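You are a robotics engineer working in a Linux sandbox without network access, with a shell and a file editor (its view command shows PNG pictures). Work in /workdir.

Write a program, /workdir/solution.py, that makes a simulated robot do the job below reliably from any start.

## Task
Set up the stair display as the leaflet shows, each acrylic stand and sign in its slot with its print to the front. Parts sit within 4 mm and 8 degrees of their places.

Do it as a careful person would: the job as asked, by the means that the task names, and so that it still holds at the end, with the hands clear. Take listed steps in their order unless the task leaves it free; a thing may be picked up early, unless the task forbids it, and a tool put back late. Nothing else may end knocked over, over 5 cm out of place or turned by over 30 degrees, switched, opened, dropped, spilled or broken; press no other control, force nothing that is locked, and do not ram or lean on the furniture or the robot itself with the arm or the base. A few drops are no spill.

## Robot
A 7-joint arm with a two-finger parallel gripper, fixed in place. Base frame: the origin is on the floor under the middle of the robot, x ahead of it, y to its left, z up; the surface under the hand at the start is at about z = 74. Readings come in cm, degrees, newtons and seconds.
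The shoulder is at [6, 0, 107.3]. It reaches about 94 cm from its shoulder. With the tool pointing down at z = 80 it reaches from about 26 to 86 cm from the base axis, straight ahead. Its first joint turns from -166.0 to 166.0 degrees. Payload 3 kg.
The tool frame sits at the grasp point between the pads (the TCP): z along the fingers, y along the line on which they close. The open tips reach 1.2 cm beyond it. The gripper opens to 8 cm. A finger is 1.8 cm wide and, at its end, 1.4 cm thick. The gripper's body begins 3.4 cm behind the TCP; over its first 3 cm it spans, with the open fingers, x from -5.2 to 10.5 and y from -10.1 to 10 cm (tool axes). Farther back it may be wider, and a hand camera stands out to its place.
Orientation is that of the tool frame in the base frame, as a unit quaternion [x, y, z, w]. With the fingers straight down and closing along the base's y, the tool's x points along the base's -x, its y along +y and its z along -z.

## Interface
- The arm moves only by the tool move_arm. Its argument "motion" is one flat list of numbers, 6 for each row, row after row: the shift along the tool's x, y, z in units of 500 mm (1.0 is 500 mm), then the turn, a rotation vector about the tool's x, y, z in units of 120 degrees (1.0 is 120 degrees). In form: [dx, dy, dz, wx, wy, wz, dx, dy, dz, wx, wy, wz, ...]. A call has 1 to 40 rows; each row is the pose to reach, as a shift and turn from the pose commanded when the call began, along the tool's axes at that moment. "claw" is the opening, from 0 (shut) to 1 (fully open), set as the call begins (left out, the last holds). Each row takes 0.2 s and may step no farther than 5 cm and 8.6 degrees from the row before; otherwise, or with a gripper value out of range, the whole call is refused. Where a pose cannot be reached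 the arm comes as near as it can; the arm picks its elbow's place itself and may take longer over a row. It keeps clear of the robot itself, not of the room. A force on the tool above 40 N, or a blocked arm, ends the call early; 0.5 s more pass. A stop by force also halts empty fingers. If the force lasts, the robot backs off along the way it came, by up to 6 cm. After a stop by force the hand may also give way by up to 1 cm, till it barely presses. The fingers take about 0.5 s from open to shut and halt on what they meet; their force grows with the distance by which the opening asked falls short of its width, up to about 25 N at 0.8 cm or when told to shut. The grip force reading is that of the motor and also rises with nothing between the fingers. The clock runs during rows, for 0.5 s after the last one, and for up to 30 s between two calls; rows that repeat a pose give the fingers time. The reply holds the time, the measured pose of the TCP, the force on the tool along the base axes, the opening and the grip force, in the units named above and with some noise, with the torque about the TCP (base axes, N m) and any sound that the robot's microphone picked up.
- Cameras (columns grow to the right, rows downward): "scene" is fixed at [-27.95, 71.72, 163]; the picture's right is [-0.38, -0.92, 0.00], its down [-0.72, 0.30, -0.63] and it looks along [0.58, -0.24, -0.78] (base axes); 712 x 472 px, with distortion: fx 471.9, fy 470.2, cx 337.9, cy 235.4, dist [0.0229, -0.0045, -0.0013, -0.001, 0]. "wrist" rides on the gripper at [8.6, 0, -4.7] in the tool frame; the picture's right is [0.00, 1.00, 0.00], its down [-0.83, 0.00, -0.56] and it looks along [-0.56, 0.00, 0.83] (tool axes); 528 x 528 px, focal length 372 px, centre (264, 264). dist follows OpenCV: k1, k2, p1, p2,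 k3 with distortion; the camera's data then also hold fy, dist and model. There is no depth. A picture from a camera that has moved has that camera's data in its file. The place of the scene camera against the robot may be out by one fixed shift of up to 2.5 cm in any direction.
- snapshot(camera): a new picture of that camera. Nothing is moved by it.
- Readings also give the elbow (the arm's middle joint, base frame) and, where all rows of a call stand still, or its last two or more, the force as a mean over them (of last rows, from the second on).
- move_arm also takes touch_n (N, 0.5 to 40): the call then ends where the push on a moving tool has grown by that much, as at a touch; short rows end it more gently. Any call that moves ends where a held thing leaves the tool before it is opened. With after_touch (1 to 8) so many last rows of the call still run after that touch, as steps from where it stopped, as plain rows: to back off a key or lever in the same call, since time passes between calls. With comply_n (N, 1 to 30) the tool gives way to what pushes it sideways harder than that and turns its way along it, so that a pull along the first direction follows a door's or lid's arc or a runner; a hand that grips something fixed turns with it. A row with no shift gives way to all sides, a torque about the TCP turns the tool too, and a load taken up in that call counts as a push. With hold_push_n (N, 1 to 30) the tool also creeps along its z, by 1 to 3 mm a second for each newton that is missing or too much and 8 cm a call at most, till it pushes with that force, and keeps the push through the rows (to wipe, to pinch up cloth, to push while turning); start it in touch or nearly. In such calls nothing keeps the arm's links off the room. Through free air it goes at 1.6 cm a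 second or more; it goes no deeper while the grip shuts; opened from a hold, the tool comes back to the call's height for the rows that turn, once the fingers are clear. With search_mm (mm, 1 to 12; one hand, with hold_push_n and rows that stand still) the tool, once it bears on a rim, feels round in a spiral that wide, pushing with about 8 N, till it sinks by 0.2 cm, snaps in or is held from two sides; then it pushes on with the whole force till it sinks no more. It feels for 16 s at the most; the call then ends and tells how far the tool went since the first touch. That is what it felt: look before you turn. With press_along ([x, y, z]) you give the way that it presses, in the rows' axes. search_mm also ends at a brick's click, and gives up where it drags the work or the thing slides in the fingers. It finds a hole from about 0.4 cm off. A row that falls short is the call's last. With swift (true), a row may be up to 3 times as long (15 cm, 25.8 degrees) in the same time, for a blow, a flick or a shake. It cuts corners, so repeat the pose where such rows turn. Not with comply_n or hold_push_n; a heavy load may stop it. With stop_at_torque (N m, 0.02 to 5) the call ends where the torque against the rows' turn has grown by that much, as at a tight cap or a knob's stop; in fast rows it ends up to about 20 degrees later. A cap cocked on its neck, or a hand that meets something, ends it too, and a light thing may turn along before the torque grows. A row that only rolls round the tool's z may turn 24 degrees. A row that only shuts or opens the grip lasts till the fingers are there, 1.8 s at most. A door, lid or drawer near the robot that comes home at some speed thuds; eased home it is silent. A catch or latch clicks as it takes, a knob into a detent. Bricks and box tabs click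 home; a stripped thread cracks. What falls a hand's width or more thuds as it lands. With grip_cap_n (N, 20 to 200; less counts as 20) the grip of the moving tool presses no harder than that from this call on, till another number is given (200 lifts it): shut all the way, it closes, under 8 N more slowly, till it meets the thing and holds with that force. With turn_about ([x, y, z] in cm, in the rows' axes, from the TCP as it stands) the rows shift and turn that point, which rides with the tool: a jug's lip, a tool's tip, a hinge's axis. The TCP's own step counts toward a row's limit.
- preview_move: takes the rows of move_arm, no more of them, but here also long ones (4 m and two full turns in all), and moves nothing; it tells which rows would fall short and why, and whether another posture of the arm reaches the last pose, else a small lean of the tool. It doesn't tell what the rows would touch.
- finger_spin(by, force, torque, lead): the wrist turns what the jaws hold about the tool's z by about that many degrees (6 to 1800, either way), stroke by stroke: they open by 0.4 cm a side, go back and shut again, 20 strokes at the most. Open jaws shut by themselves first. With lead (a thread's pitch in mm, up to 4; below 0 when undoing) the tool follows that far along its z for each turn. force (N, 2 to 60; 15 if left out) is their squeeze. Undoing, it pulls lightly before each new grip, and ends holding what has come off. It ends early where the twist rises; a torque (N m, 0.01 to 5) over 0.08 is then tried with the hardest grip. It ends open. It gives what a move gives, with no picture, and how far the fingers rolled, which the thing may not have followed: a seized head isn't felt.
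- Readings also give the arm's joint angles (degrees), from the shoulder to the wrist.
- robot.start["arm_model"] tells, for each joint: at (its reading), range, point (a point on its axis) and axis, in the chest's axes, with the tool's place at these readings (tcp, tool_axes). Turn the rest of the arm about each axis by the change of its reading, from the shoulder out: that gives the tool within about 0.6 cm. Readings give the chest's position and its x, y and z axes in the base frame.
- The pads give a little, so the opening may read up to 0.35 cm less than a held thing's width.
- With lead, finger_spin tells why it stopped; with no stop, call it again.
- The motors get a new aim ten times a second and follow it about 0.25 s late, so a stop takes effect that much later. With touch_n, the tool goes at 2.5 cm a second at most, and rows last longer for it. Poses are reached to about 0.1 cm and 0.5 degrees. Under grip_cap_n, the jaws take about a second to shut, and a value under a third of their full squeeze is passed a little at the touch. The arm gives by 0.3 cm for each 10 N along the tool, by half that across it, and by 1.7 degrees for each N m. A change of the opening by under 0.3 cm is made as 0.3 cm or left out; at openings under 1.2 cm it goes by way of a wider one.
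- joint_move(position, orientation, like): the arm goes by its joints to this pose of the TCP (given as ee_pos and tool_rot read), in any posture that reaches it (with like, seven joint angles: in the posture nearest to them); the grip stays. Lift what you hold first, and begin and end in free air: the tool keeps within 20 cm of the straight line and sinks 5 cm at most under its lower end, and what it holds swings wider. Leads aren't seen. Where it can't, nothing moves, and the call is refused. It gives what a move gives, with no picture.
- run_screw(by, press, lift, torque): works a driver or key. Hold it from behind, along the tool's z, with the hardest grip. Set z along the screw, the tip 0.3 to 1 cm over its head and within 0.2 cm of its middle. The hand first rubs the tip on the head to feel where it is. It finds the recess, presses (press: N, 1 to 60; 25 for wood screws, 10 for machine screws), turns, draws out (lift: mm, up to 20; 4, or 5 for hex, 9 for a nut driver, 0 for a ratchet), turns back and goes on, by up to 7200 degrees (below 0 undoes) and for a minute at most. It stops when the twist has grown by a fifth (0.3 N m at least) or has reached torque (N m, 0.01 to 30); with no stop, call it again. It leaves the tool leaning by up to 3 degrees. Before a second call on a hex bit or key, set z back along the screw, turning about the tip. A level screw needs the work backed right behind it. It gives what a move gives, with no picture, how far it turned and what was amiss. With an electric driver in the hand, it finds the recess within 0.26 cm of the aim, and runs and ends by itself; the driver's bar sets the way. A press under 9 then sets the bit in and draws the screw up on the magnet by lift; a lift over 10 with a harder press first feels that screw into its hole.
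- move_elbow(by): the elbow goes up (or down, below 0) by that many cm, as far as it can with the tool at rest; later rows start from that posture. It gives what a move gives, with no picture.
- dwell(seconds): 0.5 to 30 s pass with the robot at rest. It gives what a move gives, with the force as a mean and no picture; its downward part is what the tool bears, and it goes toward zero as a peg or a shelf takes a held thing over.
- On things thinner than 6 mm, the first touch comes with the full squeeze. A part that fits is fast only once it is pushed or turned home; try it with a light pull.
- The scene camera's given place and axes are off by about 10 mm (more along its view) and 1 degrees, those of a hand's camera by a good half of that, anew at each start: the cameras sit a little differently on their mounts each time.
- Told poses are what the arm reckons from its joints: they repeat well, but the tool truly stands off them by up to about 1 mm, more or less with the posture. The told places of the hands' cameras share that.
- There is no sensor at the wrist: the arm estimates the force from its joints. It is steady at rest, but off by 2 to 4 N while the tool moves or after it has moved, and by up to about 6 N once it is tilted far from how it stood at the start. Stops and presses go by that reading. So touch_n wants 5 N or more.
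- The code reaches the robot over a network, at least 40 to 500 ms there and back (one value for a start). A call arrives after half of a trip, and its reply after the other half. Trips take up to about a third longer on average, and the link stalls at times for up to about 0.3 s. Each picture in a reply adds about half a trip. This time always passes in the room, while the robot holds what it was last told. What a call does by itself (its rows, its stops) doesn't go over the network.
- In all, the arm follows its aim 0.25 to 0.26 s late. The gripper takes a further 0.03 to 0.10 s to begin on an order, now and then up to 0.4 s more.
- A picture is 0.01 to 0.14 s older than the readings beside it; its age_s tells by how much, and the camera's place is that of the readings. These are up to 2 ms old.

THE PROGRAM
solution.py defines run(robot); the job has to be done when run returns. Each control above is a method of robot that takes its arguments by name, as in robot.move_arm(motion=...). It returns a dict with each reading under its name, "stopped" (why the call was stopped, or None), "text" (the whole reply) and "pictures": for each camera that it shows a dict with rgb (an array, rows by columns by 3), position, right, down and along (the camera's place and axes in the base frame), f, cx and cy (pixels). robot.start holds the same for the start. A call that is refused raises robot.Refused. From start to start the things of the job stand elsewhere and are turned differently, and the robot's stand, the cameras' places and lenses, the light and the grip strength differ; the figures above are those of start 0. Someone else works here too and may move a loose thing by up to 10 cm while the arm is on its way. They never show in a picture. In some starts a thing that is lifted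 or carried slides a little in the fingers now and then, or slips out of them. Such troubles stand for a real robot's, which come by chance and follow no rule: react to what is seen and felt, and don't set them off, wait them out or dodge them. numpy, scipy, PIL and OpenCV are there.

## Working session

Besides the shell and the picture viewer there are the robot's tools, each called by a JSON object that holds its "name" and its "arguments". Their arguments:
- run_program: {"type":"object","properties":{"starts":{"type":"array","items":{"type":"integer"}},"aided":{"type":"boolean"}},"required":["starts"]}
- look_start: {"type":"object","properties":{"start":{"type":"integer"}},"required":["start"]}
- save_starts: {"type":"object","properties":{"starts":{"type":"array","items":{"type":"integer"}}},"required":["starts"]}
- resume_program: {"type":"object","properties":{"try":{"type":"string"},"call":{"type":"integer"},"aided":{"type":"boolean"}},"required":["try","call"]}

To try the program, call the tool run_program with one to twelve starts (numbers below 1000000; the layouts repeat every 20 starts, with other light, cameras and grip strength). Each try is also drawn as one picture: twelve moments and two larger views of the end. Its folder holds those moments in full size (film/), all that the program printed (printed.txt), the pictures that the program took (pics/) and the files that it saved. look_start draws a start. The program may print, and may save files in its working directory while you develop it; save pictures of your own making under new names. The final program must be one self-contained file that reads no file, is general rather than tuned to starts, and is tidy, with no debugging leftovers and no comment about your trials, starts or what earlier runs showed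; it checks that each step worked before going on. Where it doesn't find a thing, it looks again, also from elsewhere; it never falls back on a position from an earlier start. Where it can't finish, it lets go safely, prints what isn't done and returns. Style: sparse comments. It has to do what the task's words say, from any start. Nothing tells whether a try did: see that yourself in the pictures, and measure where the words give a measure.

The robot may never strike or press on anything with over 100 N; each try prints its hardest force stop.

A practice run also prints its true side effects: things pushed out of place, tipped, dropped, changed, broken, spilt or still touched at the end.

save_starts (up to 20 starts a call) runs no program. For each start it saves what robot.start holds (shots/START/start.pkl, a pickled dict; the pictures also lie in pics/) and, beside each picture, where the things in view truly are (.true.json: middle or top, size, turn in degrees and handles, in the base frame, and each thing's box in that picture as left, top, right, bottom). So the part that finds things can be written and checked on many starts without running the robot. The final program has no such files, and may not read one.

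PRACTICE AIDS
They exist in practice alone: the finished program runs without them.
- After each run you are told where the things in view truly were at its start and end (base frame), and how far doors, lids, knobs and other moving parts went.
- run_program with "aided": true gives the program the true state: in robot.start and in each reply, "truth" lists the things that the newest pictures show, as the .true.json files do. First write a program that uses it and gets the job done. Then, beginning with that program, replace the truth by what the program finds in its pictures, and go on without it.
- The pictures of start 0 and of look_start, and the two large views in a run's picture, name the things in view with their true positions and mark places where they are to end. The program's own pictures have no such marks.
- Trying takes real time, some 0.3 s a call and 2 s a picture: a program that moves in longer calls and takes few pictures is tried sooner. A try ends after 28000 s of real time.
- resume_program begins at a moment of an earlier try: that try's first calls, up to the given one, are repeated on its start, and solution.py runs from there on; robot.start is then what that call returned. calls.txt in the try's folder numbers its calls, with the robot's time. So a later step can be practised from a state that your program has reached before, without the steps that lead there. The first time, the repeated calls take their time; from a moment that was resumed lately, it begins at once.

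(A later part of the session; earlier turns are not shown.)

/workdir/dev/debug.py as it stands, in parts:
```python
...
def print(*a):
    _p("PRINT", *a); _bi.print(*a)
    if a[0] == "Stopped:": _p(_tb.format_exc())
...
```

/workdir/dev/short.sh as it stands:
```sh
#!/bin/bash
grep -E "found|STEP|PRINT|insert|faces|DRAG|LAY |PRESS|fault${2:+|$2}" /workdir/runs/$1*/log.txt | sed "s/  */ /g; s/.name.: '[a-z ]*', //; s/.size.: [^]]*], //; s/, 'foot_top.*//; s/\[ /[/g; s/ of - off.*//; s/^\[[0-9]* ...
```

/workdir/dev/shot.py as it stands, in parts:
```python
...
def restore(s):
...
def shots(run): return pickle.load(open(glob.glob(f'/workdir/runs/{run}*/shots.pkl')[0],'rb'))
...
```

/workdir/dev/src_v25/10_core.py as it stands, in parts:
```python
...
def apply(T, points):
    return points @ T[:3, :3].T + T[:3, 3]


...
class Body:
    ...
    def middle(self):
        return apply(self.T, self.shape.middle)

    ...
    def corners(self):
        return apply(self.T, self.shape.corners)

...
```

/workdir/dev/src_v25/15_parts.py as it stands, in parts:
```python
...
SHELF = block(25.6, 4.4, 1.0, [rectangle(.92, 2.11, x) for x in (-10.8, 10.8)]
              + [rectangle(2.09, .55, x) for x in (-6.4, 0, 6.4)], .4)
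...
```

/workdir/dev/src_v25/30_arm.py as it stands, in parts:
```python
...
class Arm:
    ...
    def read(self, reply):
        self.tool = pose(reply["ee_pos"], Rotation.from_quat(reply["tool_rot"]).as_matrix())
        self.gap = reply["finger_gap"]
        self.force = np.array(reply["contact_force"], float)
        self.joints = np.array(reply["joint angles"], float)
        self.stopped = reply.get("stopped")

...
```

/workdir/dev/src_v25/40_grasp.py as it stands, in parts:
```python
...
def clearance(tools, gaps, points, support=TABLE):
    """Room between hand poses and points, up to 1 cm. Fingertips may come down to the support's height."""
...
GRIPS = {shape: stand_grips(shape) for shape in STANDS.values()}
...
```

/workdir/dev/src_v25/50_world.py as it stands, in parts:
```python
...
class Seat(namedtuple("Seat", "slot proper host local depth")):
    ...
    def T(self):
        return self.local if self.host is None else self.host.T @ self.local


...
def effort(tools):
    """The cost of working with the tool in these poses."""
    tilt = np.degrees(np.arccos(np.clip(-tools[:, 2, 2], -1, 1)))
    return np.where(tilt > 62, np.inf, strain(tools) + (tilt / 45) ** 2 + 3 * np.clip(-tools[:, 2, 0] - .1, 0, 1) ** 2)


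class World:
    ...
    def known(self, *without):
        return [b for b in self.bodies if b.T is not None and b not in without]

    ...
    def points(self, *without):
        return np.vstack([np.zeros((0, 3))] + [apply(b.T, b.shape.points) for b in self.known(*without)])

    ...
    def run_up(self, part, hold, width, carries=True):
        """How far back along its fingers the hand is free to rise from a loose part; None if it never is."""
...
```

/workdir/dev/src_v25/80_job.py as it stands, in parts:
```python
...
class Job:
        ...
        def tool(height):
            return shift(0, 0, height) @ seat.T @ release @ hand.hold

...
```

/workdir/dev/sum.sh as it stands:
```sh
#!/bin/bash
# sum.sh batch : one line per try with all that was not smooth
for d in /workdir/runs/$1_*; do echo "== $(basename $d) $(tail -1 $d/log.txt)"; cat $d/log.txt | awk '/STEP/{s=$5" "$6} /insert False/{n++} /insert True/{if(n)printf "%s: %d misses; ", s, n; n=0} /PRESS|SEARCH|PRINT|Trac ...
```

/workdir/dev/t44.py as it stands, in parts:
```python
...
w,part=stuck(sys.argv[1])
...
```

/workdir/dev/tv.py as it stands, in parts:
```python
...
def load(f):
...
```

{"name": "run_program", "arguments": {"starts": [850,851,852,853,854,855,856,857,858,859]}}

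```text
start 850: the program ran to its end; ended at 778 s after 300 calls; force stops 0; side effects: none; picture: runs/045_start850/film.png
truly, at the start (base frame, cm): display base middle [51.3, 18.6, 75.1], turned 96.0 degrees; stepped side panel middle [71.8, 40.5, 80.6], turned -86.0 degrees; stepped side panel middle [77.8, 40.9, 80.6], turned -86.0 degrees; slotted shelf middle [42.1, 53.4, 74.5], turned -84.0 degrees; slotted shelf middle [50.7, 54.4, 74.5], turned -89.0 degrees; slotted shelf middle [62.0, 49.0, 74.5], turned -87.0 degrees; frog acrylic stand middle [60.4, -12.7, 77.9], turned -95.0 degrees; price sign middle [67.2, -21.3, 77.7], turned -95.0 degrees; bird acrylic stand middle [68.5, -5.4, 77.7], turned -95.0 degrees; cat acrylic stand middle [52.3, -20.1, 78.0], turned -95.0 degrees; rabbit acrylic stand middle [67.8, -13.3, 78.3], turned -95.0 degrees; bear acrylic stand middle [53.5, -4.2, 77.9], turned -95.0 degrees; cloud acrylic stand middle [59.7, -20.7, 77.7], turned -95.0 degrees; star acrylic stand middle [52.9, -12.1, 78.0], turned -95.0 degrees; fish acrylic stand middle [61.0, -4.8, 77.7], turned -95.0 degrees; name plate middle [75.1, -13.9, 77.0], turned -95.0 degrees
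truly, at the end (base frame, cm): display base middle [51.3, 18.6, 75.1], turned 96.0 degrees; stepped side panel middle [48.9, 29.2, 80.4], turned -174.0 degrees; stepped side panel middle [51.4, 7.8, 80.4], turned -174.0 degrees; slotted shelf middle [73.0, 19.1, 75.7], turned -90.0 degrees; slotted shelf middle [58.7, 19.7, 77.8], turned -84.0 degrees; slotted shelf middle [44.9, 49.1, 74.5], turned 45.0 degrees; frog acrylic stand middle [60.4, -12.7, 77.9], turned -95.0 degrees; price sign middle [67.2, -21.3, 77.7], turned -95.0 degrees; bird acrylic stand middle [68.5, -5.4, 77.7], turned -95.0 degrees; cat acrylic stand middle [52.3, -20.1, 78.0], turned -95.0 degrees; rabbit acrylic stand middle [67.8, -13.3, 78.3], turned -95.0 degrees; bear acrylic stand middle [53.5, -4.2, 77.9], turned -95.0 degrees; cloud acrylic stand middle [59.7, -20.7, 77.7], turned -95.0 degrees; star acrylic stand middle [52.9, -12.1, 78.0], turned -95.0 degrees; fish acrylic stand middle [61.0, -4.8, 77.7], turned -95.0 degrees; name plate middle [75.1, -13.9, 77.0], turned -95.0 degrees
shelf: the shelf slipped out of the fingers
shelf: the shelf slipped out of the fingers
shelf: no way to grip it
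shelf: no way to grip it
shelf: no way to grip it
shelf: no way to grip it
shelf: no way to grip it
Not in place: shelf, shelf, shelf, cloud, star, fish, cat, rabbit, bear, frog, bird, price, name plate

start 851: the program ran to its end; ended at 500 s after 287 calls; force stops 0; side effects: none; picture: runs/045_start851/film.png
truly, at the start (base frame, cm): display base middle [41.1, 47.4, 75.1], turned 46.0 degrees; stepped side panel middle [41.5, 72.2, 80.6], turned -47.0 degrees; stepped side panel middle [45.8, 76.3, 80.6], turned -47.0 degrees; slotted shelf middle [10.7, 54.4, 74.5], turned -46.0 degrees; slotted shelf middle [17.6, 59.8, 74.5], turned -48.0 degrees; slotted shelf middle [27.7, 70.3, 74.5], turned -36.0 degrees; frog acrylic stand middle [65.9, 27.5, 77.9], turned -42.0 degrees; price sign middle [76.9, 27.8, 77.7], turned -42.0 degrees; bird acrylic stand middle [65.0, 38.5, 77.7], turned -42.0 degrees; cat acrylic stand middle [66.8, 16.6, 78.0], turned -42.0 degrees; rabbit acrylic stand middle [70.9, 33.1, 78.3], turned -42.0 degrees; bear acrylic stand middle [54.9, 27.3, 77.9], turned -42.0 degrees; cloud acrylic stand middle [71.8, 22.2, 77.7], turned -42.0 degrees; star acrylic stand middle [60.9, 22.0, 78.0], turned -42.0 degrees; fish acrylic stand middle [60.0, 32.9, 77.7], turned -42.0 degrees; name plate middle [75.8, 38.5, 77.0], turned -42.0 degrees
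truly, at the end (base frame, cm): display base middle [41.1, 47.4, 75.1], turned 46.0 degrees; stepped side panel middle [32.7, 40.4, 80.4], turned 136.0 degrees; stepped side panel middle [47.7, 56.0, 80.4], turned 136.0 degrees; slotted shelf middle [40.3, 48.0, 81.9], turned -134.0 degrees; slotted shelf middle [44.1, 44.5, 78.3], turned -134.0 degrees; slotted shelf middle [36.7, 51.7, 85.5], turned 46.0 degrees; frog acrylic stand middle [39.7, 39.8, 80.6], turned 46.0 degrees; price sign middle [44.2, 44.5, 80.5], turned 46.0 degrees; bird acrylic stand middle [48.6, 49.1, 80.5], turned 46.0 degrees; cat acrylic stand middle [35.9, 43.5, 84.4], turned 46.0 degrees; rabbit acrylic stand middle [40.4, 48.1, 84.7], turned 46.0 degrees; bear acrylic stand middle [44.8, 52.6, 84.2], turned 46.0 degrees; cloud acrylic stand middle [32.2, 47.1, 87.7], turned 46.0 degrees; star acrylic stand middle [36.7, 51.7, 88.0], turned 46.0 degrees; fish acrylic stand middle [41.2, 56.3, 87.7], turned 46.0 degrees; name plate middle [47.2, 41.5, 76.8], turned 46.0 degrees
The display is set up.

start 852: the program ran to its end; ended at 604 s after 315 calls; force stops 0; side effects: none; picture: runs/045_start852/film.png
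truly, at the start (base frame, cm): display base middle [58.7, 11.8, 75.1], turned -88.0 degrees; stepped side panel middle [74.2, 37.5, 80.6], turned -67.0 degrees; stepped side panel middle [79.7, 39.9, 80.6], turned -67.0 degrees; slotted shelf middle [49.5, 53.9, 74.5], turned 93.0 degrees; slotted shelf middle [56.2, 44.5, 74.5], turned -90.0 degrees; slotted shelf middle [64.3, 48.2, 74.5], turned -91.0 degrees; frog acrylic stand middle [57.5, -16.5, 77.9], turned -90.0 degrees; price sign middle [64.9, -24.5, 77.7], turned -90.0 degrees; bird acrylic stand middle [65.0, -8.5, 77.7], turned -90.0 degrees; cat acrylic stand middle [49.9, -24.5, 78.0], turned -90.0 degrees; rabbit acrylic stand middle [65.0, -16.5, 78.3], turned -90.0 degrees; bear acrylic stand middle [50.0, -8.5, 77.9], turned -90.0 degrees; cloud acrylic stand middle [57.4, -24.5, 77.7], turned -90.0 degrees; star acrylic stand middle [50.0, -16.5, 78.0], turned -90.0 degrees; fish acrylic stand middle [57.5, -8.6, 77.7], turned -90.0 degrees; name plate middle [72.3, -16.6, 77.0], turned -90.0 degrees
truly, at the end (base frame, cm): display base middle [58.7, 11.8, 75.1], turned -88.0 degrees; stepped side panel middle [60.2, 1.1, 80.4], turned 2.0 degrees; stepped side panel middle [59.6, 22.7, 80.4], turned 2.0 degrees; slotted shelf middle [54.5, 11.7, 78.3], turned 92.0 degrees; slotted shelf middle [59.7, 11.9, 81.9], turned -88.0 degrees; slotted shelf middle [64.9, 12.1, 85.5], turned -89.0 degrees; frog acrylic stand middle [54.3, 18.2, 80.6], turned -88.0 degrees; price sign middle [54.5, 11.7, 80.5], turned -88.0 degrees; bird acrylic stand middle [54.7, 5.3, 80.5], turned -88.0 degrees; cat acrylic stand middle [59.5, 18.3, 84.4], turned -89.0 degrees; rabbit acrylic stand middle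 [59.7, 11.9, 84.7], turned -89.0 degrees; bear acrylic stand middle [59.9, 5.5, 84.2], turned -88.0 degrees; cloud acrylic stand middle [64.7, 18.5, 87.7], turned -89.0 degrees; star acrylic stand middle [64.9, 12.1, 88.0], turned -89.0 degrees; fish acrylic stand middle [65.0, 5.6, 87.7], turned -88.0 degrees; name plate middle [50.2, 11.6, 76.8], turned -88.0 degrees
The display is set up.

start 853: the program ran to its end; ended at 517 s after 300 calls; force stops 0; side effects: none; picture: runs/045_start853/film.png
truly, at the start (base frame, cm): display base middle [56.7, 13.3, 75.1], turned -119.0 degrees; stepped side panel middle [69.6, 43.8, 80.6], turned -100.0 degrees; stepped side panel middle [75.5, 42.8, 80.6], turned -100.0 degrees; slotted shelf middle [42.7, 49.7, 74.5], turned -97.0 degrees; slotted shelf middle [51.2, 44.5, 74.5], turned -90.0 degrees; slotted shelf middle [60.2, 47.3, 74.5], turned -92.0 degrees; frog acrylic stand middle [53.6, -17.4, 77.9], turned -90.0 degrees; price sign middle [61.0, -25.4, 77.7], turned -90.0 degrees; bird acrylic stand middle [61.1, -9.4, 77.7], turned -90.0 degrees; cat acrylic stand middle [46.0, -25.4, 78.0], turned -90.0 degrees; rabbit acrylic stand middle [61.1, -17.4, 78.3], turned -90.0 degrees; bear acrylic stand middle [46.1, -9.4, 77.9], turned -90.0 degrees; cloud acrylic stand middle [53.5, -25.4, 77.7], turned -90.0 degrees; star acrylic stand middle [46.1, -17.4, 78.0], turned -90.0 degrees; fish acrylic stand middle [53.6, -9.5, 77.7], turned -90.0 degrees; name plate middle [68.4, -17.5, 77.0], turned -90.0 degrees
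truly, at the end (base frame, cm): display base middle [56.7, 13.3, 75.1], turned -119.0 degrees; stepped side panel middle [63.0, 22.2, 80.4], turned -29.0 degrees; stepped side panel middle [52.5, 3.3, 80.4], turned -29.0 degrees; slotted shelf middle [57.6, 12.8, 81.9], turned -119.0 degrees; slotted shelf middle [53.0, 15.3, 78.3], turned -119.0 degrees; slotted shelf middle [62.1, 10.3, 85.5], turned -119.0 degrees; frog acrylic stand middle [56.1, 20.9, 80.6], turned -119.0 degrees; price sign middle [53.0, 15.4, 80.5], turned -119.0 degrees; bird acrylic stand middle [49.8, 9.7, 80.5], turned -119.0 degrees; cat acrylic stand middle [60.7, 18.4, 84.4], turned -119.0 degrees; rabbit acrylic stand middle [57.6, 12.8, 84.7], turned -119.0 degrees; bear acrylic stand middle [54.5, 7.2, 84.2], turned -119.0 degrees; cloud acrylic stand middle [65.3, 15.9, 87.7], turned -119.0 degrees; star acrylic stand middle [62.1, 10.3, 88.0], turned -119.0 degrees; fish acrylic stand middle [59.0, 4.6, 87.7], turned -119.0 degrees; name plate middle [49.3, 17.4, 76.8], turned -119.0 degrees
The display is set up.

start 854: the program ran to its end; ended at 550 s after 298 calls; force stops 0; side effects: none; picture: runs/045_start854/film.png
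truly, at the start (base frame, cm): display base middle [47.2, -37.4, 75.1], turned -32.0 degrees; stepped side panel middle [75.7, -23.0, 80.6], turned -103.0 degrees; stepped side panel middle [81.5, -24.3, 80.6], turned -103.0 degrees; slotted shelf middle [66.2, 5.2, 74.5], turned 40.0 degrees; slotted shelf middle [65.8, -6.7, 74.5], turned -137.0 degrees; slotted shelf middle [65.6, -16.7, 74.5], turned -134.0 degrees; frog acrylic stand middle [21.5, -55.0, 77.9], turned -147.0 degrees; price sign middle [18.9, -65.7, 77.7], turned -147.0 degrees; bird acrylic stand middle [32.3, -57.0, 77.7], turned -147.0 degrees; cat acrylic stand middle [10.7, -53.1, 78.0], turned -147.0 degrees; rabbit acrylic stand middle [25.6, -61.3, 78.3], turned -147.0 degrees; bear acrylic stand middle [24.2, -44.4, 77.9], turned -147.0 degrees; cloud acrylic stand middle [14.8, -59.4, 77.7], turned -147.0 degrees; star acrylic stand middle [17.5, -48.7, 78.0], turned -147.0 degrees; fish acrylic stand middle [28.2, -50.7, 77.7], turned -147.0 degrees; name plate middle [29.6, -67.4, 77.0], turned -147.0 degrees
truly, at the end (base frame, cm): display base middle [47.2, -37.4, 75.1], turned -32.0 degrees; stepped side panel middle [57.0, -42.2, 80.4], turned 58.0 degrees; stepped side panel middle [38.7, -30.7, 80.4], turned 58.0 degrees; slotted shelf middle [45.0, -41.0, 78.3], turned -32.0 degrees; slotted shelf middle [47.7, -36.6, 81.9], turned 148.0 degrees; slotted shelf middle [50.5, -32.2, 85.5], turned 148.0 degrees; frog acrylic stand middle [39.6, -37.7, 80.6], turned -32.0 degrees; price sign middle [45.0, -41.0, 80.5], turned -32.0 degrees; bird acrylic stand middle [50.5, -44.5, 80.5], turned -32.0 degrees; cat acrylic stand middle [42.3, -33.2, 84.4], turned -32.0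 degrees; rabbit acrylic stand middle [47.7, -36.6, 84.7], turned -32.0 degrees; bear acrylic stand middle [53.1, -39.9, 84.2], turned -32.0 degrees; cloud acrylic stand middle [45.1, -28.8, 87.7], turned -32.0 degrees; star acrylic stand middle [50.5, -32.2, 88.0], turned -32.0 degrees; fish acrylic stand middle [56.0, -35.6, 87.7], turned -32.0 degrees; name plate middle [42.7, -44.6, 76.8], turned -32.0 degrees
The display is set up.

start 855: the program ran to its end; ended at 531 s after 287 calls; force stops 0; side effects: none; picture: runs/045_start855/film.png
truly, at the start (base frame, cm): display base middle [62.5, 18.8, 75.1], turned 1.0 degrees; stepped side panel middle [67.8, 41.7, 80.6], turned -98.0 degrees; stepped side panel middle [73.8, 40.9, 80.6], turned -98.0 degrees; slotted shelf middle [42.1, 49.7, 74.5], turned 97.0 degrees; slotted shelf middle [51.3, 52.9, 74.5], turned -85.0 degrees; slotted shelf middle [59.3, 49.5, 74.5], turned -87.0 degrees; frog acrylic stand middle [49.7, -14.9, 77.9], turned -91.0 degrees; price sign middle [57.1, -23.0, 77.7], turned -91.0 degrees; bird acrylic stand middle [57.4, -7.0, 77.7], turned -91.0 degrees; cat acrylic stand middle [42.1, -22.8, 78.0], turned -91.0 degrees; rabbit acrylic stand middle [57.2, -15.0, 78.3], turned -91.0 degrees; bear acrylic stand middle [42.4, -6.8, 77.9], turned -91.0 degrees; cloud acrylic stand middle [49.6, -22.9, 77.7], turned -91.0 degrees; star acrylic stand middle [42.2, -14.8, 78.0], turned -91.0 degrees; fish acrylic stand middle [49.9, -7.0, 77.7], turned -91.0 degrees; name plate middle [64.5, -15.2, 77.0], turned -91.0 degrees
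truly, at the end (base frame, cm): display base middle [62.5, 18.8, 75.1], turned 1.0 degrees; stepped side panel middle [73.3, 20.2, 80.4], turned 91.0 degrees; stepped side panel middle [51.7, 19.8, 80.4], turned 91.0 degrees; slotted shelf middle [62.5, 19.7, 81.9], turned 1.0 degrees; slotted shelf middle [62.6, 14.5, 78.3], turned -179.0 degrees; slotted shelf middle [62.4, 24.9, 85.5], turned -179.0 degrees; frog acrylic stand middle [56.2, 14.4, 80.6], turned 1.0 degrees; price sign middle [62.6, 14.5, 80.5], turned 1.0 degrees; bird acrylic stand middle [69.0, 14.7, 80.5], turned 1.0 degrees; cat acrylic stand middle [56.1, 19.6, 84.4], turned 1.0 degrees; rabbit acrylic stand middle [62.5, 19.7, 84.7], turned 1.0 degrees; bear acrylic stand middle [68.9, 19.9, 84.2], turned 1.0 degrees; cloud acrylic stand middle [55.9, 24.8, 87.7], turned 1.0 degrees; star acrylic stand middle [62.3, 24.9, 88.0], turned 1.0 degrees; fish acrylic stand middle [68.8, 25.0, 87.7], turned 1.0 degrees; name plate middle [62.7, 10.3, 76.8], turned 1.0 degrees
The display is set up.

start 856: the program ran to its end; ended at 717 s after 365 calls; force stops 0; side effects: none; picture: runs/045_start856/film.png
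truly, at the start (base frame, cm): display base middle [62.5, 17.6, 75.1], turned 175.0 degrees; stepped side panel middle [75.7, 51.2, 80.6], turned -120.0 degrees; stepped side panel middle [80.9, 48.2, 80.6], turned -120.0 degrees; slotted shelf middle [45.4, 67.0, 74.5], turned -99.0 degrees; slotted shelf middle [43.3, 30.0, 74.5], turned 85.0 degrees; slotted shelf middle [60.6, 57.5, 74.5], turned -85.0 degrees; frog acrylic stand middle [56.6, -10.5, 77.9], turned -100.0 degrees; price sign middle [62.5, -19.7, 77.7], turned -100.0 degrees; bird acrylic stand middle [65.4, -4.0, 77.7], turned -100.0 degrees; cat acrylic stand middle [47.8, -17.0, 78.0], turned -100.0 degrees; rabbit acrylic stand middle [64.0, -11.8, 78.3], turned -100.0 degrees; bear acrylic stand middle [50.6, -1.3, 77.9], turned -100.0 degrees; cloud acrylic stand middle [55.2, -18.3, 77.7], turned -100.0 degrees; star acrylic stand middle [49.2, -9.1, 78.0], turned -100.0 degrees; fish acrylic stand middle [58.0, -2.7, 77.7], turned -100.0 degrees; name plate middle [71.1, -13.1, 77.0], turned -100.0 degrees
truly, at the end (base frame, cm): display base middle [62.5, 17.6, 75.1], turned 175.0 degrees; stepped side panel middle [73.1, 15.6, 80.4], turned -95.0 degrees; stepped side panel middle [51.6, 17.4, 80.4], turned -95.0 degrees; slotted shelf middle [61.9, 11.5, 85.5], turned 175.0 degrees; slotted shelf middle [62.7, 21.8, 78.3], turned -5.0 degrees; slotted shelf middle [62.3, 16.7, 81.9], turned -5.0 degrees; frog acrylic stand middle [69.1, 21.3, 80.6], turned 175.0 degrees; price sign middle [62.7, 21.8, 80.5], turned 175.0 degrees; bird acrylic stand middle [56.3, 22.4, 80.5], turned 175.0 degrees; cat acrylic stand middle [68.7, 16.2, 84.4], turned 175.0 degrees; rabbit acrylic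 stand middle [62.4, 16.7, 84.7], turned 176.0 degrees; bear acrylic stand middle [55.9, 17.2, 84.2], turned 175.0 degrees; cloud acrylic stand middle [68.4, 11.0, 87.7], turned 176.0 degrees; star acrylic stand middle [61.9, 11.5, 88.0], turned 175.0 degrees; fish acrylic stand middle [55.5, 12.0, 87.7], turned 175.0 degrees; name plate middle [63.1, 26.1, 76.8], turned 175.0 degrees
shelf: the shelf slipped out of the fingers
fish: the fish slipped out of the fingers
The display is set up.

start 857: the program ran to its end; ended at 579 s after 317 calls; force stops 0; side effects: none; picture: runs/045_start857/film.png
truly, at the start (base frame, cm): display base middle [39.7, 62.6, 75.1], turned -133.0 degrees; stepped side panel middle [13.3, 74.2, 80.6], turned -38.0 degrees; stepped side panel middle [16.9, 78.9, 80.6], turned -38.0 degrees; slotted shelf middle [3.8, 49.9, 74.5], turned 139.0 degrees; slotted shelf middle [8.1, 55.7, 74.5], turned -45.0 degrees; slotted shelf middle [12.3, 62.5, 74.5], turned -43.0 degrees; frog acrylic stand middle [48.0, 32.1, 77.9], turned -51.0 degrees; price sign middle [58.9, 30.7, 77.7], turned -51.0 degrees; bird acrylic stand middle [48.7, 43.0, 77.7], turned -51.0 degrees; cat acrylic stand middle [47.3, 21.1, 78.0], turned -51.0 degrees; rabbit acrylic stand middle [53.8, 36.9, 78.3], turned -51.0 degrees; bear acrylic stand middle [37.1, 33.5, 77.9], turned -51.0 degrees; cloud acrylic stand middle [53.1, 25.9, 77.7], turned -51.0 degrees; star acrylic stand middle [42.2, 27.3, 78.0], turned -51.0 degrees; fish acrylic stand middle [43.0, 38.2, 77.7], turned -51.0 degrees; name plate middle [59.5, 41.5, 77.0], turned -51.0 degrees
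truly, at the end (base frame, cm): display base middle [39.7, 62.6, 75.1], turned -133.0 degrees; stepped side panel middle [33.2, 53.8, 80.4], turned -43.0 degrees; stepped side panel middle [47.9, 69.6, 80.4], turned -43.0 degrees; slotted shelf middle [36.6, 65.4, 78.3], turned -133.0 degrees; slotted shelf middle [40.4, 61.8, 81.9], turned -133.0 degrees; slotted shelf middle [44.2, 58.3, 85.5], turned 47.0 degrees; frog acrylic stand middle [41.0, 70.1, 80.6], turned -133.0 degrees; price sign middle [36.6, 65.3, 80.5], turned -133.0 degrees; bird acrylic stand middle [32.2, 60.7, 80.5], turned -133.0 degrees; cat acrylic stand middle [44.8, 66.5, 84.4], turned -133.0 degrees; rabbit acrylic stand middle [40.4, 61.8, 84.7], turned -133.0 degrees; bear acrylic stand middle [36.0, 57.1, 84.2], turned -133.0 degrees; cloud acrylic stand middle [48.5, 63.0, 87.7], turned -133.0 degrees; star acrylic stand middle [44.2, 58.3, 88.0], turned -133.0 degrees; fish acrylic stand middle [39.8, 53.6, 87.7], turned -133.0 degrees; name plate middle [33.5, 68.4, 76.8], turned -133.0 degrees
The display is set up.

start 858: the program ran to its end; ended at 582 s after 304 calls; force stops 0; side effects: none; picture: runs/045_start858/film.png
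truly, at the start (base frame, cm): display base middle [47.4, 46.6, 75.1], turned 43.0 degrees; stepped side panel middle [32.1, 76.9, 80.6], turned -47.0 degrees; stepped side panel middle [36.5, 81.0, 80.6], turned -47.0 degrees; slotted shelf middle [20.4, 55.9, 74.5], turned -38.0 degrees; slotted shelf middle [40.7, 63.2, 74.5], turned 41.0 degrees; slotted shelf middle [17.8, 73.7, 74.5], turned -56.0 degrees; frog acrylic stand middle [64.6, 25.5, 77.9], turned -40.0 degrees; price sign middle [75.6, 26.0, 77.7], turned -40.0 degrees; bird acrylic stand middle [63.4, 36.3, 77.7], turned -40.0 degrees; cat acrylic stand middle [65.8, 14.6, 78.0], turned -40.0 degrees; rabbit acrylic stand middle [69.5, 31.2, 78.3], turned -40.0 degrees; bear acrylic stand middle [53.7, 24.9, 77.9], turned -40.0 degrees; cloud acrylic stand middle [70.7, 20.3, 77.7], turned -40.0 degrees; star acrylic stand middle [59.8, 19.7, 78.0], turned -40.0 degrees; fish acrylic stand middle [58.6, 30.6, 77.7], turned -40.0 degrees; name plate middle [74.2, 36.7, 77.0], turned -40.0 degrees
truly, at the end (base frame, cm): display base middle [47.4, 46.6, 75.1], turned 43.0 degrees; stepped side panel middle [38.7, 40.2, 80.4], turned 133.0 degrees; stepped side panel middle [54.6, 54.8, 80.4], turned 133.0 degrees; slotted shelf middle [50.3, 43.5, 78.3], turned -137.0 degrees; slotted shelf middle [46.7, 47.3, 81.9], turned -137.0 degrees; slotted shelf middle [43.2, 51.1, 85.5], turned -137.0 degrees; frog acrylic stand middle [45.6, 39.1, 80.6], turned 43.0 degrees; price sign middle [50.3, 43.5, 80.5], turned 43.0 degrees; bird acrylic stand middle [55.0, 47.8, 80.5], turned 43.0 degrees; cat acrylic stand middle [42.0, 43.0, 84.4], turned 42.0 degrees; rabbit acrylic stand middle [46.8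, 47.3, 84.7], turned 43.0 degrees; bear acrylic stand middle [51.4, 51.6, 84.2], turned 43.0 degrees; cloud acrylic stand middle [38.5, 46.8, 87.7], turned 43.0 degrees; star acrylic stand middle [43.2, 51.2, 88.0], turned 43.0 degrees; fish acrylic stand middle [48.0, 55.5, 87.7], turned 43.0 degrees; name plate middle [53.2, 40.4, 76.8], turned 43.0 degrees
The display is set up.

start 859: the program ran to its end; ended at 628 s after 299 calls; force stops 0; side effects: none; picture: runs/045_start859/film.png
truly, at the start (base frame, cm): display base middle [41.8, 65.7, 75.1], turned -134.0 degrees; stepped side panel middle [15.0, 75.4, 80.6], turned -65.0 degrees; stepped side panel middle [20.4, 78.0, 80.6], turned -65.0 degrees; slotted shelf middle [2.7, 51.1, 74.5], turned -53.0 degrees; slotted shelf middle [5.8, 61.1, 74.5], turned 133.0 degrees; slotted shelf middle [10.1, 66.0, 74.5], turned -45.0 degrees; frog acrylic stand middle [54.5, 23.8, 77.9], turned -23.0 degrees; price sign middle [64.8, 27.6, 77.7], turned -23.0 degrees; bird acrylic stand middle [50.1, 33.9, 77.7], turned -23.0 degrees; cat acrylic stand middle [58.9, 13.8, 78.0], turned -23.0 degrees; rabbit acrylic stand middle [57.4, 30.7, 78.3], turned -23.0 degrees; bear acrylic stand middle [44.2, 20.0, 77.9], turned -23.0 degrees; cloud acrylic stand middle [61.9, 20.7, 77.7], turned -23.0 degrees; star acrylic stand middle [51.6, 16.9, 78.0], turned -23.0 degrees; fish acrylic stand middle [47.2, 26.9, 77.7], turned -23.0 degrees; name plate middle [60.3, 37.4, 77.0], turned -23.0 degrees
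truly, at the end (base frame, cm): display base middle [41.8, 65.7, 75.1], turned -134.0 degrees; stepped side panel middle [35.2, 57.1, 80.4], turned -44.0 degrees; stepped side panel middle [50.1, 72.7, 80.4], turned -44.0 degrees; slotted shelf middle [38.8, 68.6, 78.3], turned 46.0 degrees; slotted shelf middle [42.6, 65.0, 81.9], turned -134.0 degrees; slotted shelf middle [46.2, 61.5, 85.5], turned 46.0 degrees; frog acrylic stand middle [43.2, 73.3, 80.6], turned -134.0 degrees; price sign middle [38.8, 68.7, 80.5], turned -134.0 degrees; bird acrylic stand middle [34.4, 64.0, 80.5], turned -134.0 degrees; cat acrylic stand middle [47.0, 69.7, 84.4], turned -134.0 degrees; rabbit acrylic stand middle [42.5, 65.0, 84.7], turned -134.0 degrees; bear acrylic stand middle [38.2, 60.4, 84.2], turned -134.0 degrees; cloud acrylic stand middle [50.7, 66.1, 87.7], turned -134.0 degrees; star acrylic stand middle [46.3, 61.5, 88.0], turned -134.0 degrees; fish acrylic stand middle [41.8, 56.8, 87.7], turned -134.0 degrees; name plate middle [35.6, 71.6, 76.8], turned -134.0 degrees
The display is set up.
```

```bash
cd /workdir && dev/sum.sh 045 400; dev/short.sh 045_start850 "stop|BLOCK|preview" | head -40; python3 -c "
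import pickle;print(len(pickle.load(open('/workdir/runs/045_start850/shots.pkl','rb'))))"
```

```text
== 045_start850 [300 778s p119] real 880 cpu 258
p20] PRINT shelf: the shelf slipped out; p20] SEARCH shelf ; p39] SEARCH shelf ; p46] PRINT shelf: the shelf slipped out; p46] SEARCH shelf ; p57] PRINT shelf: no way to grip; p57] SEARCH shelf ; p62] SEARCH shelf ; p67] SEARCH shelf ; p72] PRINT shelf: no way to grip; p72] SEARCH shelf ; p77] SEARCH shelf ; p82] SEARCH shelf ; p87] PRINT shelf: no way to grip; p87] SEARCH shelf ; p92] SEARCH shel

== 045_start851 [287 500s p76] real 588 cpu 52

== 045_start852 [315 604s p81] real 715 cpu 54
side panel: 3 misses; p63] detect tray [ 60.49 -16.51 76.04]; 

== 045_start853 [300 517s p78] real 622 cpu 54
name plate: 1 misses; 

== 045_start854 [298 550s p78] real 630 cpu 55
p72] detect tray [ 23.25 -57.53 76.06]; 

== 045_start855 [287 531s p76] real 619 cpu 54

== 045_start856 [365 717s p100] real 834 cpu 81
p33] PRINT shelf: the shelf slipped out; p33] SEARCH shelf ; star c0.3: 1 misses; p53] PRINT fish: the fish slipped out; p53] SEARCH fish ; p87] detect base [62.43 17.57 76.13] ; 

== 045_start857 [317 579s p79] real 690 cpu 54
bird c4.0: 3 misses; 

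== 045_start858 [304 582s p80] real 669 cpu 54

== 045_start859 [299 628s p77] real 723 cpu 52

p10] STEP side panel c0.0 w5.2 tcp[5.2 9.8 0. ] tilt0/1 -> (groove, 1) True rel0.2/0 up0 
p12] insert True left 0.03
p14] STEP side panel c0.3 w5.2 tcp[5.2 9.8 -0.1] tilt10/10 -> (groove, -1) True rel0.2/0 up0 
p16] insert True left 0.0
p18] STEP shelf c0.1 w4.4 tcp[0.1 0. 0.5] tilt12/12 -> (step, 0) True rel0.0/0 up0 
p20] stop: stopped in row 17: the held thing left the tool; the command [] [55.41, 19.31, 85.64] [0.2, 2.2, 2.2] 0.0
p20] PRINT shelf: the shelf slipped out of the fingers
p25] faces shelf 2 [9.0, 9.0]
p25] found shelf [58.7 19.71 77.83] [-28. 25.1 -80.9] None []
p27] STEP shelf c0.1 w4.4 tcp[0.1 0. 0.5] tilt12/15 -> None False rel0.0/0 up0 
p29] LAY [44.98 47.02 75.67] [-3.5 1.5 135. ]
p31] LAY done
p31] STEP shelf c0.3 w4.4 tcp[-0.2 0. 0.6] tilt25/15 -> None False rel0.0/0 up0 
p33] LAY [57.09 55. 77.21] [0. 10. -0.]
p35] LAY done
p35] STEP shelf c0.1 w4.4 tcp[0.1 0. 0.5] tilt12/0 -> None False rel0.0/0 up0 
p37] LAY [73. 18.9 77.64] [9.4 -9.4 89.6]
p44] faces shelf 2 [9.0, 9.0]
p44] found shelf [73. 19.05 75.68] [4.3 -3.9 90. ] None []
p44] LAY done
p44] STEP shelf c0.1 w4.4 tcp[-0.1 0. 0.5] tilt12/15 -> None False rel0.0/0 up0 
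p46] LAY [45.02 49.02 75.67] [-3.5 -1.5 -135. ]
p46] stop: stopped in row 4: the held thing left the tool; the commande [] [56.04, 54.82, 79.95] [1.4, 0.1, 1.2] 0.0
p46] PRINT shelf: the shelf slipped out of the fingers
p51] faces shelf 2 [9.0, 9.0]
p51] found shelf [56.78 55.04 74.5 ] [0. 0. 177.2] None []
p53] STEP shelf c0.1 w4.4 tcp[0.1 0. 0.5] tilt12/15 -> None False rel0.0/0 up0 
p55] LAY [45.02 49.02 75.67] [-1.2 2.8 45. ]
p57] LAY done
p57] PRINT shelf: no way to grip it
p62] faces shelf 2 [9.0, 9.0]
p62] found shelf [58.7 19.72 77.82] [-28.1 25.2 -80.9] None []
p67] faces shelf 2 [9.0, 9.0]
p67] found shelf [45. 49.04 74.5 ] [-0. -0. -135.1] None []
p72] faces shelf 2 [9.0, 9.0]
p72] found shelf [73. 19.05 75.64] [4.4 -3.7 90. ] None []
p72] DRAG shelf False
p72] DRAG shelf False
p72] DRAG shelf False
p72] PRINT shelf: no way to grip it
119
```

View /workdir/runs/045_start850/film.png

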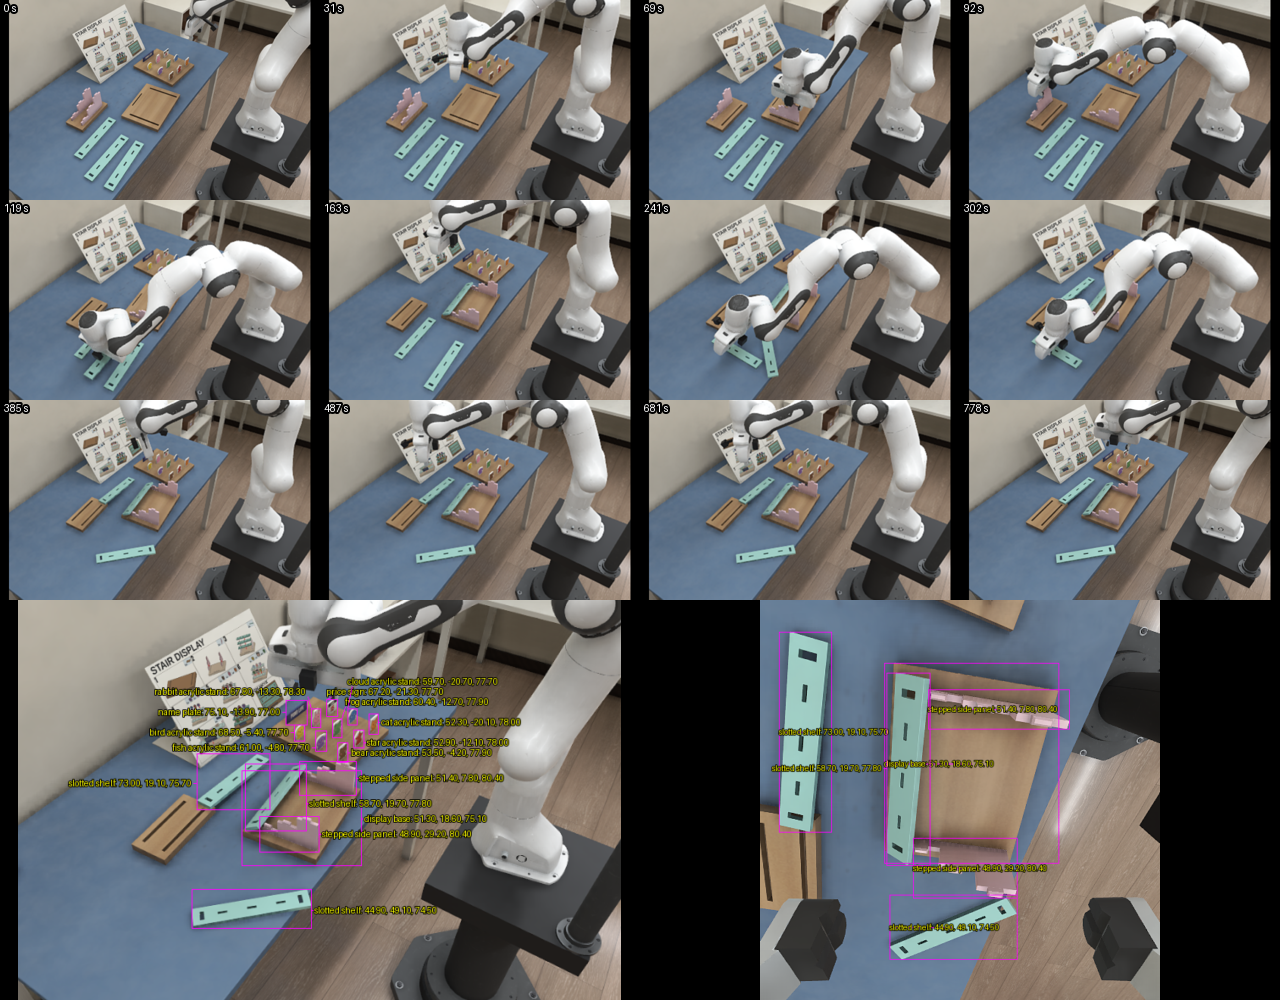

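```bash
cd /workdir && cat dev/t44.py; cat > dev/t57.py <<'E'
exec(open('/workdir/dev/shot.py').read())
S=shots('045_start850'); v,w=restore(S[26])
p=[s for s in w.shelves if s.middle[2]>77][0]; G=GRIPS[SHELF]; pts=w.points(p)
tools=p.T@np.array([g.tool for g in G]); e=effort(tools)
room=clearance(tools,[max(1.3,g.width+.55) for g in G],pts,p.corners[:,2].min())
print(p.corners.round(1), np.degrees(np.arccos(p.T[2,2])))
for i in np.argsort(e)[:70]:
    g=G[i]; T=tools[i]
    per={b.name+str(k):round(clearance(T[None],[g.width+.55],apply(b.T,b.shape.points),p.corners[:,2].min())[0],2) for k,b in enumerate(w.known(p))}
    print(i,round(e[i],1),round(g.width,1),g.tool[:3,3].round(1),g.rough,round(room[i],2),room[i]>.1 and w.run_up(p,g.tool,g.width),{k:float(x) for k,x in per.items() if x<.2}, T[:3,2].round(2))
E
python3 dev/t57.py
```

```text
exec(open('/workdir/dev/t32.py').read())
w,part=stuck(sys.argv[1])
goals=[s for s in w.open_seats(part) if s.proper]
print(part.T.round(2),[s.slot for s in goals])
pts=w.points(part)
start,takes=w.takes(part,pts); grips=GRIPS[part.shape]
print('start ok',[(i,round(start[i],1),grips[i].width.round(1),w.run_up(part,*grips[i][:2])) for i in np.flatnonzero(np.isfinite(start))])
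exact=np.array([not g.rough for g in grips])
fin=np.min([extra + w.costs(part, s.T @ release, pts, exact) for s in goals for extra, release in w.releases(part, s)], axis=0)
print('finish',[(i,round(fin[i],1),round(grips[i].width,1)) for i in np.flatnonzero(np.isfinite(fin))])
for way in (w.steps,w.detours):
    st=sorted(way(part,goals),key=lambda s:s.cost); print(len(st))
    for s in st[:5]: print('  ',show(s),w.run_up(part,*grips[s.grip][:2]))
[[55.2 32.2 78.7]
 [55.8 32.3 79.5]
 [58.8 32.6 76.2]
 [59.4 32.7 77. ]
 [58.   6.8 78.7]
 [58.6  6.8 79.5]
 [61.6  7.2 76.2]
 [62.2  7.2 77. ]] 34.441911805103956
1161 0.1 4.4 [-3.   0.  -0.5] True 0.0 False {'base0': 0.0} [-0.18 -0.02 -0.98]
1641 0.1 4.4 [ 7.   0.  -0.5] True 0.0 False {'base0': 0.0} [-0.18 -0.02 -0.98]
1881 0.1 4.4 [11.   0.  -0.5] True 0.0 False {'base0': 0.0, 'side panel5': 0.0} [-0.18 -0.02 -0.98]
681 0.1 4.4 [-11.    0.   -0.5] True 0.0 False {'base0': 0.0, 'side panel4': 0.0} [-0.18 -0.02 -0.98]
921 0.1 4.4 [-7.   0.  -0.5] True 0.0 False {'base0': 0.0} [-0.18 -0.02 -0.98]
1880 0.1 4.4 [11.   0.  -0.5] True 0.0 False {'base0': 0.0, 'side panel5': 0.0} [-0.18 -0.02 -0.98]
1401 0.1 4.4 [ 3.   0.  -0.5] True 0.0 False {'base0': 0.0} [-0.18 -0.02 -0.98]
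1640 0.1 4.4 [ 7.   0.  -0.5] True 0.0 False {'base0': 0.0} [-0.18 -0.02 -0.98]
1400 0.1 4.4 [ 3.   0.  -0.5] True 0.0 False {'base0': 0.0} [-0.18 -0.02 -0.98]
1395 0.2 4.5 [ 3.  -0.1 -0.3] True 0.0 False {'base0': 0.0} [-0.31 -0.03 -0.95]
915 0.2 4.5 [-7.  -0.1 -0.3] True 0.0 False {'base0': 0.0} [-0.31 -0.03 -0.95]
1155 0.2 4.5 [-3.  -0.1 -0.3] True 0.0 False {'base0': 0.0} [-0.31 -0.03 -0.95]
1635 0.2 4.5 [ 7.  -0.1 -0.3] True 0.0 False {'base0': 0.0} [-0.31 -0.03 -0.95]
675 0.2 4.5 [-11.   -0.1  -0.3] True 0.0 False {'base0': 0.0, 'side panel4': 0.0} [-0.31 -0.03 -0.95]
1875 0.2 4.5 [11.  -0.1 -0.3] True 0.0 False {'base0': 0.0, 'side panel5': 0.0} [-0.31 -0.03 -0.95]
1874 0.2 4.5 [11.  -0.1 -0.3] True 0.0 False {'base0': 0.0, 'side panel5': 0.0} [-0.31 -0.03 -0.95]
1634 0.2 4.5 [ 7.  -0.1 -0.3] True 0.0 False {'base0': 0.0} [-0.31 -0.03 -0.95]
1394 0.2 4.5 [ 3.  -0.1 -0.3] True 0.0 False {'base0': 0.0} [-0.31 -0.03 -0.95]
1160 0.2 4.4 [-3.   0.  -0.5] True 0.0 False {'base0': 0.0} [-0.18 -0.02 -0.98]
1154 0.3 4.5 [-3.  -0.1 -0.3] True 0.0 False {'base0': 0.0} [-0.31 -0.03 -0.95]
909 0.3 4.5 [-7.  -0.1 -0. ] True 0.0 False {'base0': 0.0} [-0.44 -0.05 -0.9 ]
1389 0.3 4.5 [ 3.  -0.1 -0. ] True 0.0 False {'base0': 0.0} [-0.44 -0.05 -0.9 ]
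1868 0.3 4.5 [11.  -0.1 -0. ] True 0.0 False {'base0': 0.0, 'side panel5': 0.0} [-0.44 -0.05 -0.9 ]
1629 0.3 4.5 [ 7.  -0.1 -0. ] True 0.0 False {'base0': 0.0} [-0.44 -0.05 -0.9 ]
669 0.3 4.5 [-11.   -0.1  -0. ] True 0.0 False {'base0': 0.0, 'side panel4': 0.0} [-0.44 -0.05 -0.9 ]
1149 0.3 4.5 [-3.  -0.1 -0. ] True 0.0 False {'base0': 0.0} [-0.44 -0.05 -0.9 ]
1869 0.3 4.5 [11.  -0.1 -0. ] True 0.0 False {'base0': 0.0, 'side panel5': 0.0} [-0.44 -0.05 -0.9 ]
1628 0.3 4.5 [ 7.  -0.1 -0. ] True 0.0 False {'base0': 0.0} [-0.44 -0.05 -0.9 ]
679 0.4 4.4 [-11.5  -0.1  -0.3] True 0.0 False {'base0': 0.1, 'side panel4': 0.0} [-0.12 -0.44 -0.89]
919 0.4 4.4 [-7.5 -0.1 -0.3] True 0.0 False {'base0': 0.02, 'side panel4': 0.0} [-0.12 -0.44 -0.89]
1159 0.4 4.4 [-3.5 -0.1 -0.3] True 0.0 False {'base0': 0.0} [-0.12 -0.44 -0.89]
1639 0.4 4.4 [ 6.5 -0.1 -0.3] True 0.0 False {'base0': 0.0} [-0.12 -0.44 -0.89]
1399 0.4 4.4 [ 2.5 -0.1 -0.3] True 0.03 False {'base0': 0.03} [-0.12 -0.44 -0.89]
1879 0.4 4.4 [10.5 -0.1 -0.3] True 0.0 False {'base0': 0.09, 'side panel5': 0.0} [-0.12 -0.44 -0.89]
922 0.4 4.4 [-6.5 -0.1 -0.3] True 0.0 False {'base0': 0.0} [-0.21  0.4  -0.89]
1882 0.4 4.4 [11.5 -0.1 -0.3] True 0.0 False {'base0': 0.02, 'side panel5': 0.0} [-0.21  0.4  -0.89]
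1402 0.4 4.4 [ 3.5 -0.1 -0.3] True 0.0 False {'base0': 0.0} [-0.21  0.4  -0.89]
1642 0.4 4.4 [ 7.5 -0.1 -0.3] True 0.0 False {'base0': 0.03, 'side panel5': 0.0} [-0.21  0.4  -0.89]
1162 0.4 4.4 [-2.5 -0.1 -0.3] True 0.06 False {'base0': 0.06} [-0.21  0.4  -0.89]
682 0.4 4.4 [-10.5  -0.1  -0.3] True 0.0 False {'base0': 0.05, 'side panel4': 0.0} [-0.21  0.4  -0.89]
1388 0.4 4.5 [ 3.  -0.1 -0. ] True 0.0 False {'base0': 0.0} [-0.44 -0.05 -0.9 ]
920 0.4 4.4 [-7.   0.  -0.5] True 0.0 False {'base0': 0.0} [-0.18 -0.02 -0.98]
914 0.4 4.5 [-7.  -0.1 -0.3] True 0.0 False {'base0': 0.0} [-0.31 -0.03 -0.95]
1148 0.4 4.5 [-3.  -0.1 -0. ] True 0.0 False {'base0': 0.0} [-0.44 -0.05 -0.9 ]
1393 0.5 4.5 [ 2.5 -0.1 -0.1] True 0.0 False {'base0': 0.0} [-0.24 -0.45 -0.86]
913 0.5 4.5 [-7.5 -0.1 -0.1] True 0.0 False {'base0': 0.0} [-0.24 -0.45 -0.86]
1873 0.5 4.5 [10.5 -0.1 -0.1] True 0.0 False {'base0': 0.0, 'side panel5': 0.0} [-0.24 -0.45 -0.86]
673 0.5 4.5 [-11.5  -0.1  -0.1] True 0.0 False {'base0': 0.0, 'side panel4': 0.0} [-0.24 -0.45 -0.86]
1633 0.5 4.5 [ 6.5 -0.1 -0.1] True 0.0 False {'base0': 0.0} [-0.24 -0.45 -0.86]
1153 0.5 4.5 [-3.5 -0.1 -0.1] True 0.0 False {'base0': 0.0} [-0.24 -0.45 -0.86]
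1156 0.5 4.5 [-2.5 -0.1 -0.1] True 0.0 False {'base0': 0.0} [-0.33  0.39 -0.86]
1636 0.5 4.5 [ 7.5 -0.1 -0.1] True 0.0 False {'base0': 0.0} [-0.33  0.39 -0.86]
676 0.5 4.5 [-10.5  -0.1  -0.1] True 0.0 False {'base0': 0.0, 'side panel4': 0.0} [-0.33  0.39 -0.86]
1396 0.5 4.5 [ 3.5 -0.1 -0.1] True 0.0 False {'base0': 0.0} [-0.33  0.39 -0.86]
916 0.5 4.5 [-6.5 -0.1 -0.1] True 0.0 False {'base0': 0.0} [-0.33  0.39 -0.86]
1876 0.5 4.5 [11.5 -0.1 -0.1] True 0.0 False {'base0': 0.0, 'side panel5': 0.0} [-0.33  0.39 -0.86]
908 0.5 4.5 [-7.  -0.1 -0. ] True 0.0 False {'base0': 0.0} [-0.44 -0.05 -0.9 ]
674 0.6 4.5 [-11.   -0.1  -0.3] True 0.0 False {'base0': 0.0, 'side panel4': 0.0} [-0.31 -0.03 -0.95]
1789 0.6 4.4 [11.  0.  0.] True 0.0 False {'base0': 0.0, 'side panel5': 0.0} [-0.56 -0.06 -0.82]
1071 0.6 4.4 [-3.   0.  -0.6] True 0.0 False {'base0': 0.0} [-0.56 -0.06 -0.82]
153 0.6 4.4 [7.  0.  0.3] False 0.0 False {'base0': 0.0} [-0.56 -0.06 -0.82]
1311 0.6 4.4 [ 3.   0.  -0.6] True 0.0 False {'base0': 0.0} [-0.56 -0.06 -0.82]
1069 0.6 4.4 [-3.  0.  0.] True 0.0 False {'base0': 0.0} [-0.56 -0.06 -0.82]
831 0.6 4.4 [-7.   0.  -0.6] True 0.0 False {'base0': 0.0} [-0.56 -0.06 -0.82]
829 0.6 4.4 [-7.  0.  0.] True 0.0 False {'base0': 0.0} [-0.56 -0.06 -0.82]
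1790 0.6 4.4 [11.   0.  -0.6] True 0.0 False {'base0': 0.0, 'side panel5': 0.0} [-0.56 -0.06 -0.82]
1791 0.6 4.4 [11.   0.  -0.6] True 0.0 False {'base0': 0.0, 'side panel5': 0.0} [-0.56 -0.06 -0.82]
589 0.6 4.4 [-11.   0.   0.] True 0.0 False {'base0': 0.0, 'side panel4': 0.0} [-0.56 -0.06 -0.82]
591 0.6 4.4 [-11.    0.   -0.6] True 0.0 False {'base0': 0.0, 'side panel4': 0.0} [-0.56 -0.06 -0.82]
1788 0.6 4.4 [11.  0.  0.] True 0.0 False {'base0': 0.0, 'side panel5': 0.0} [-0.56 -0.06 -0.82]
```

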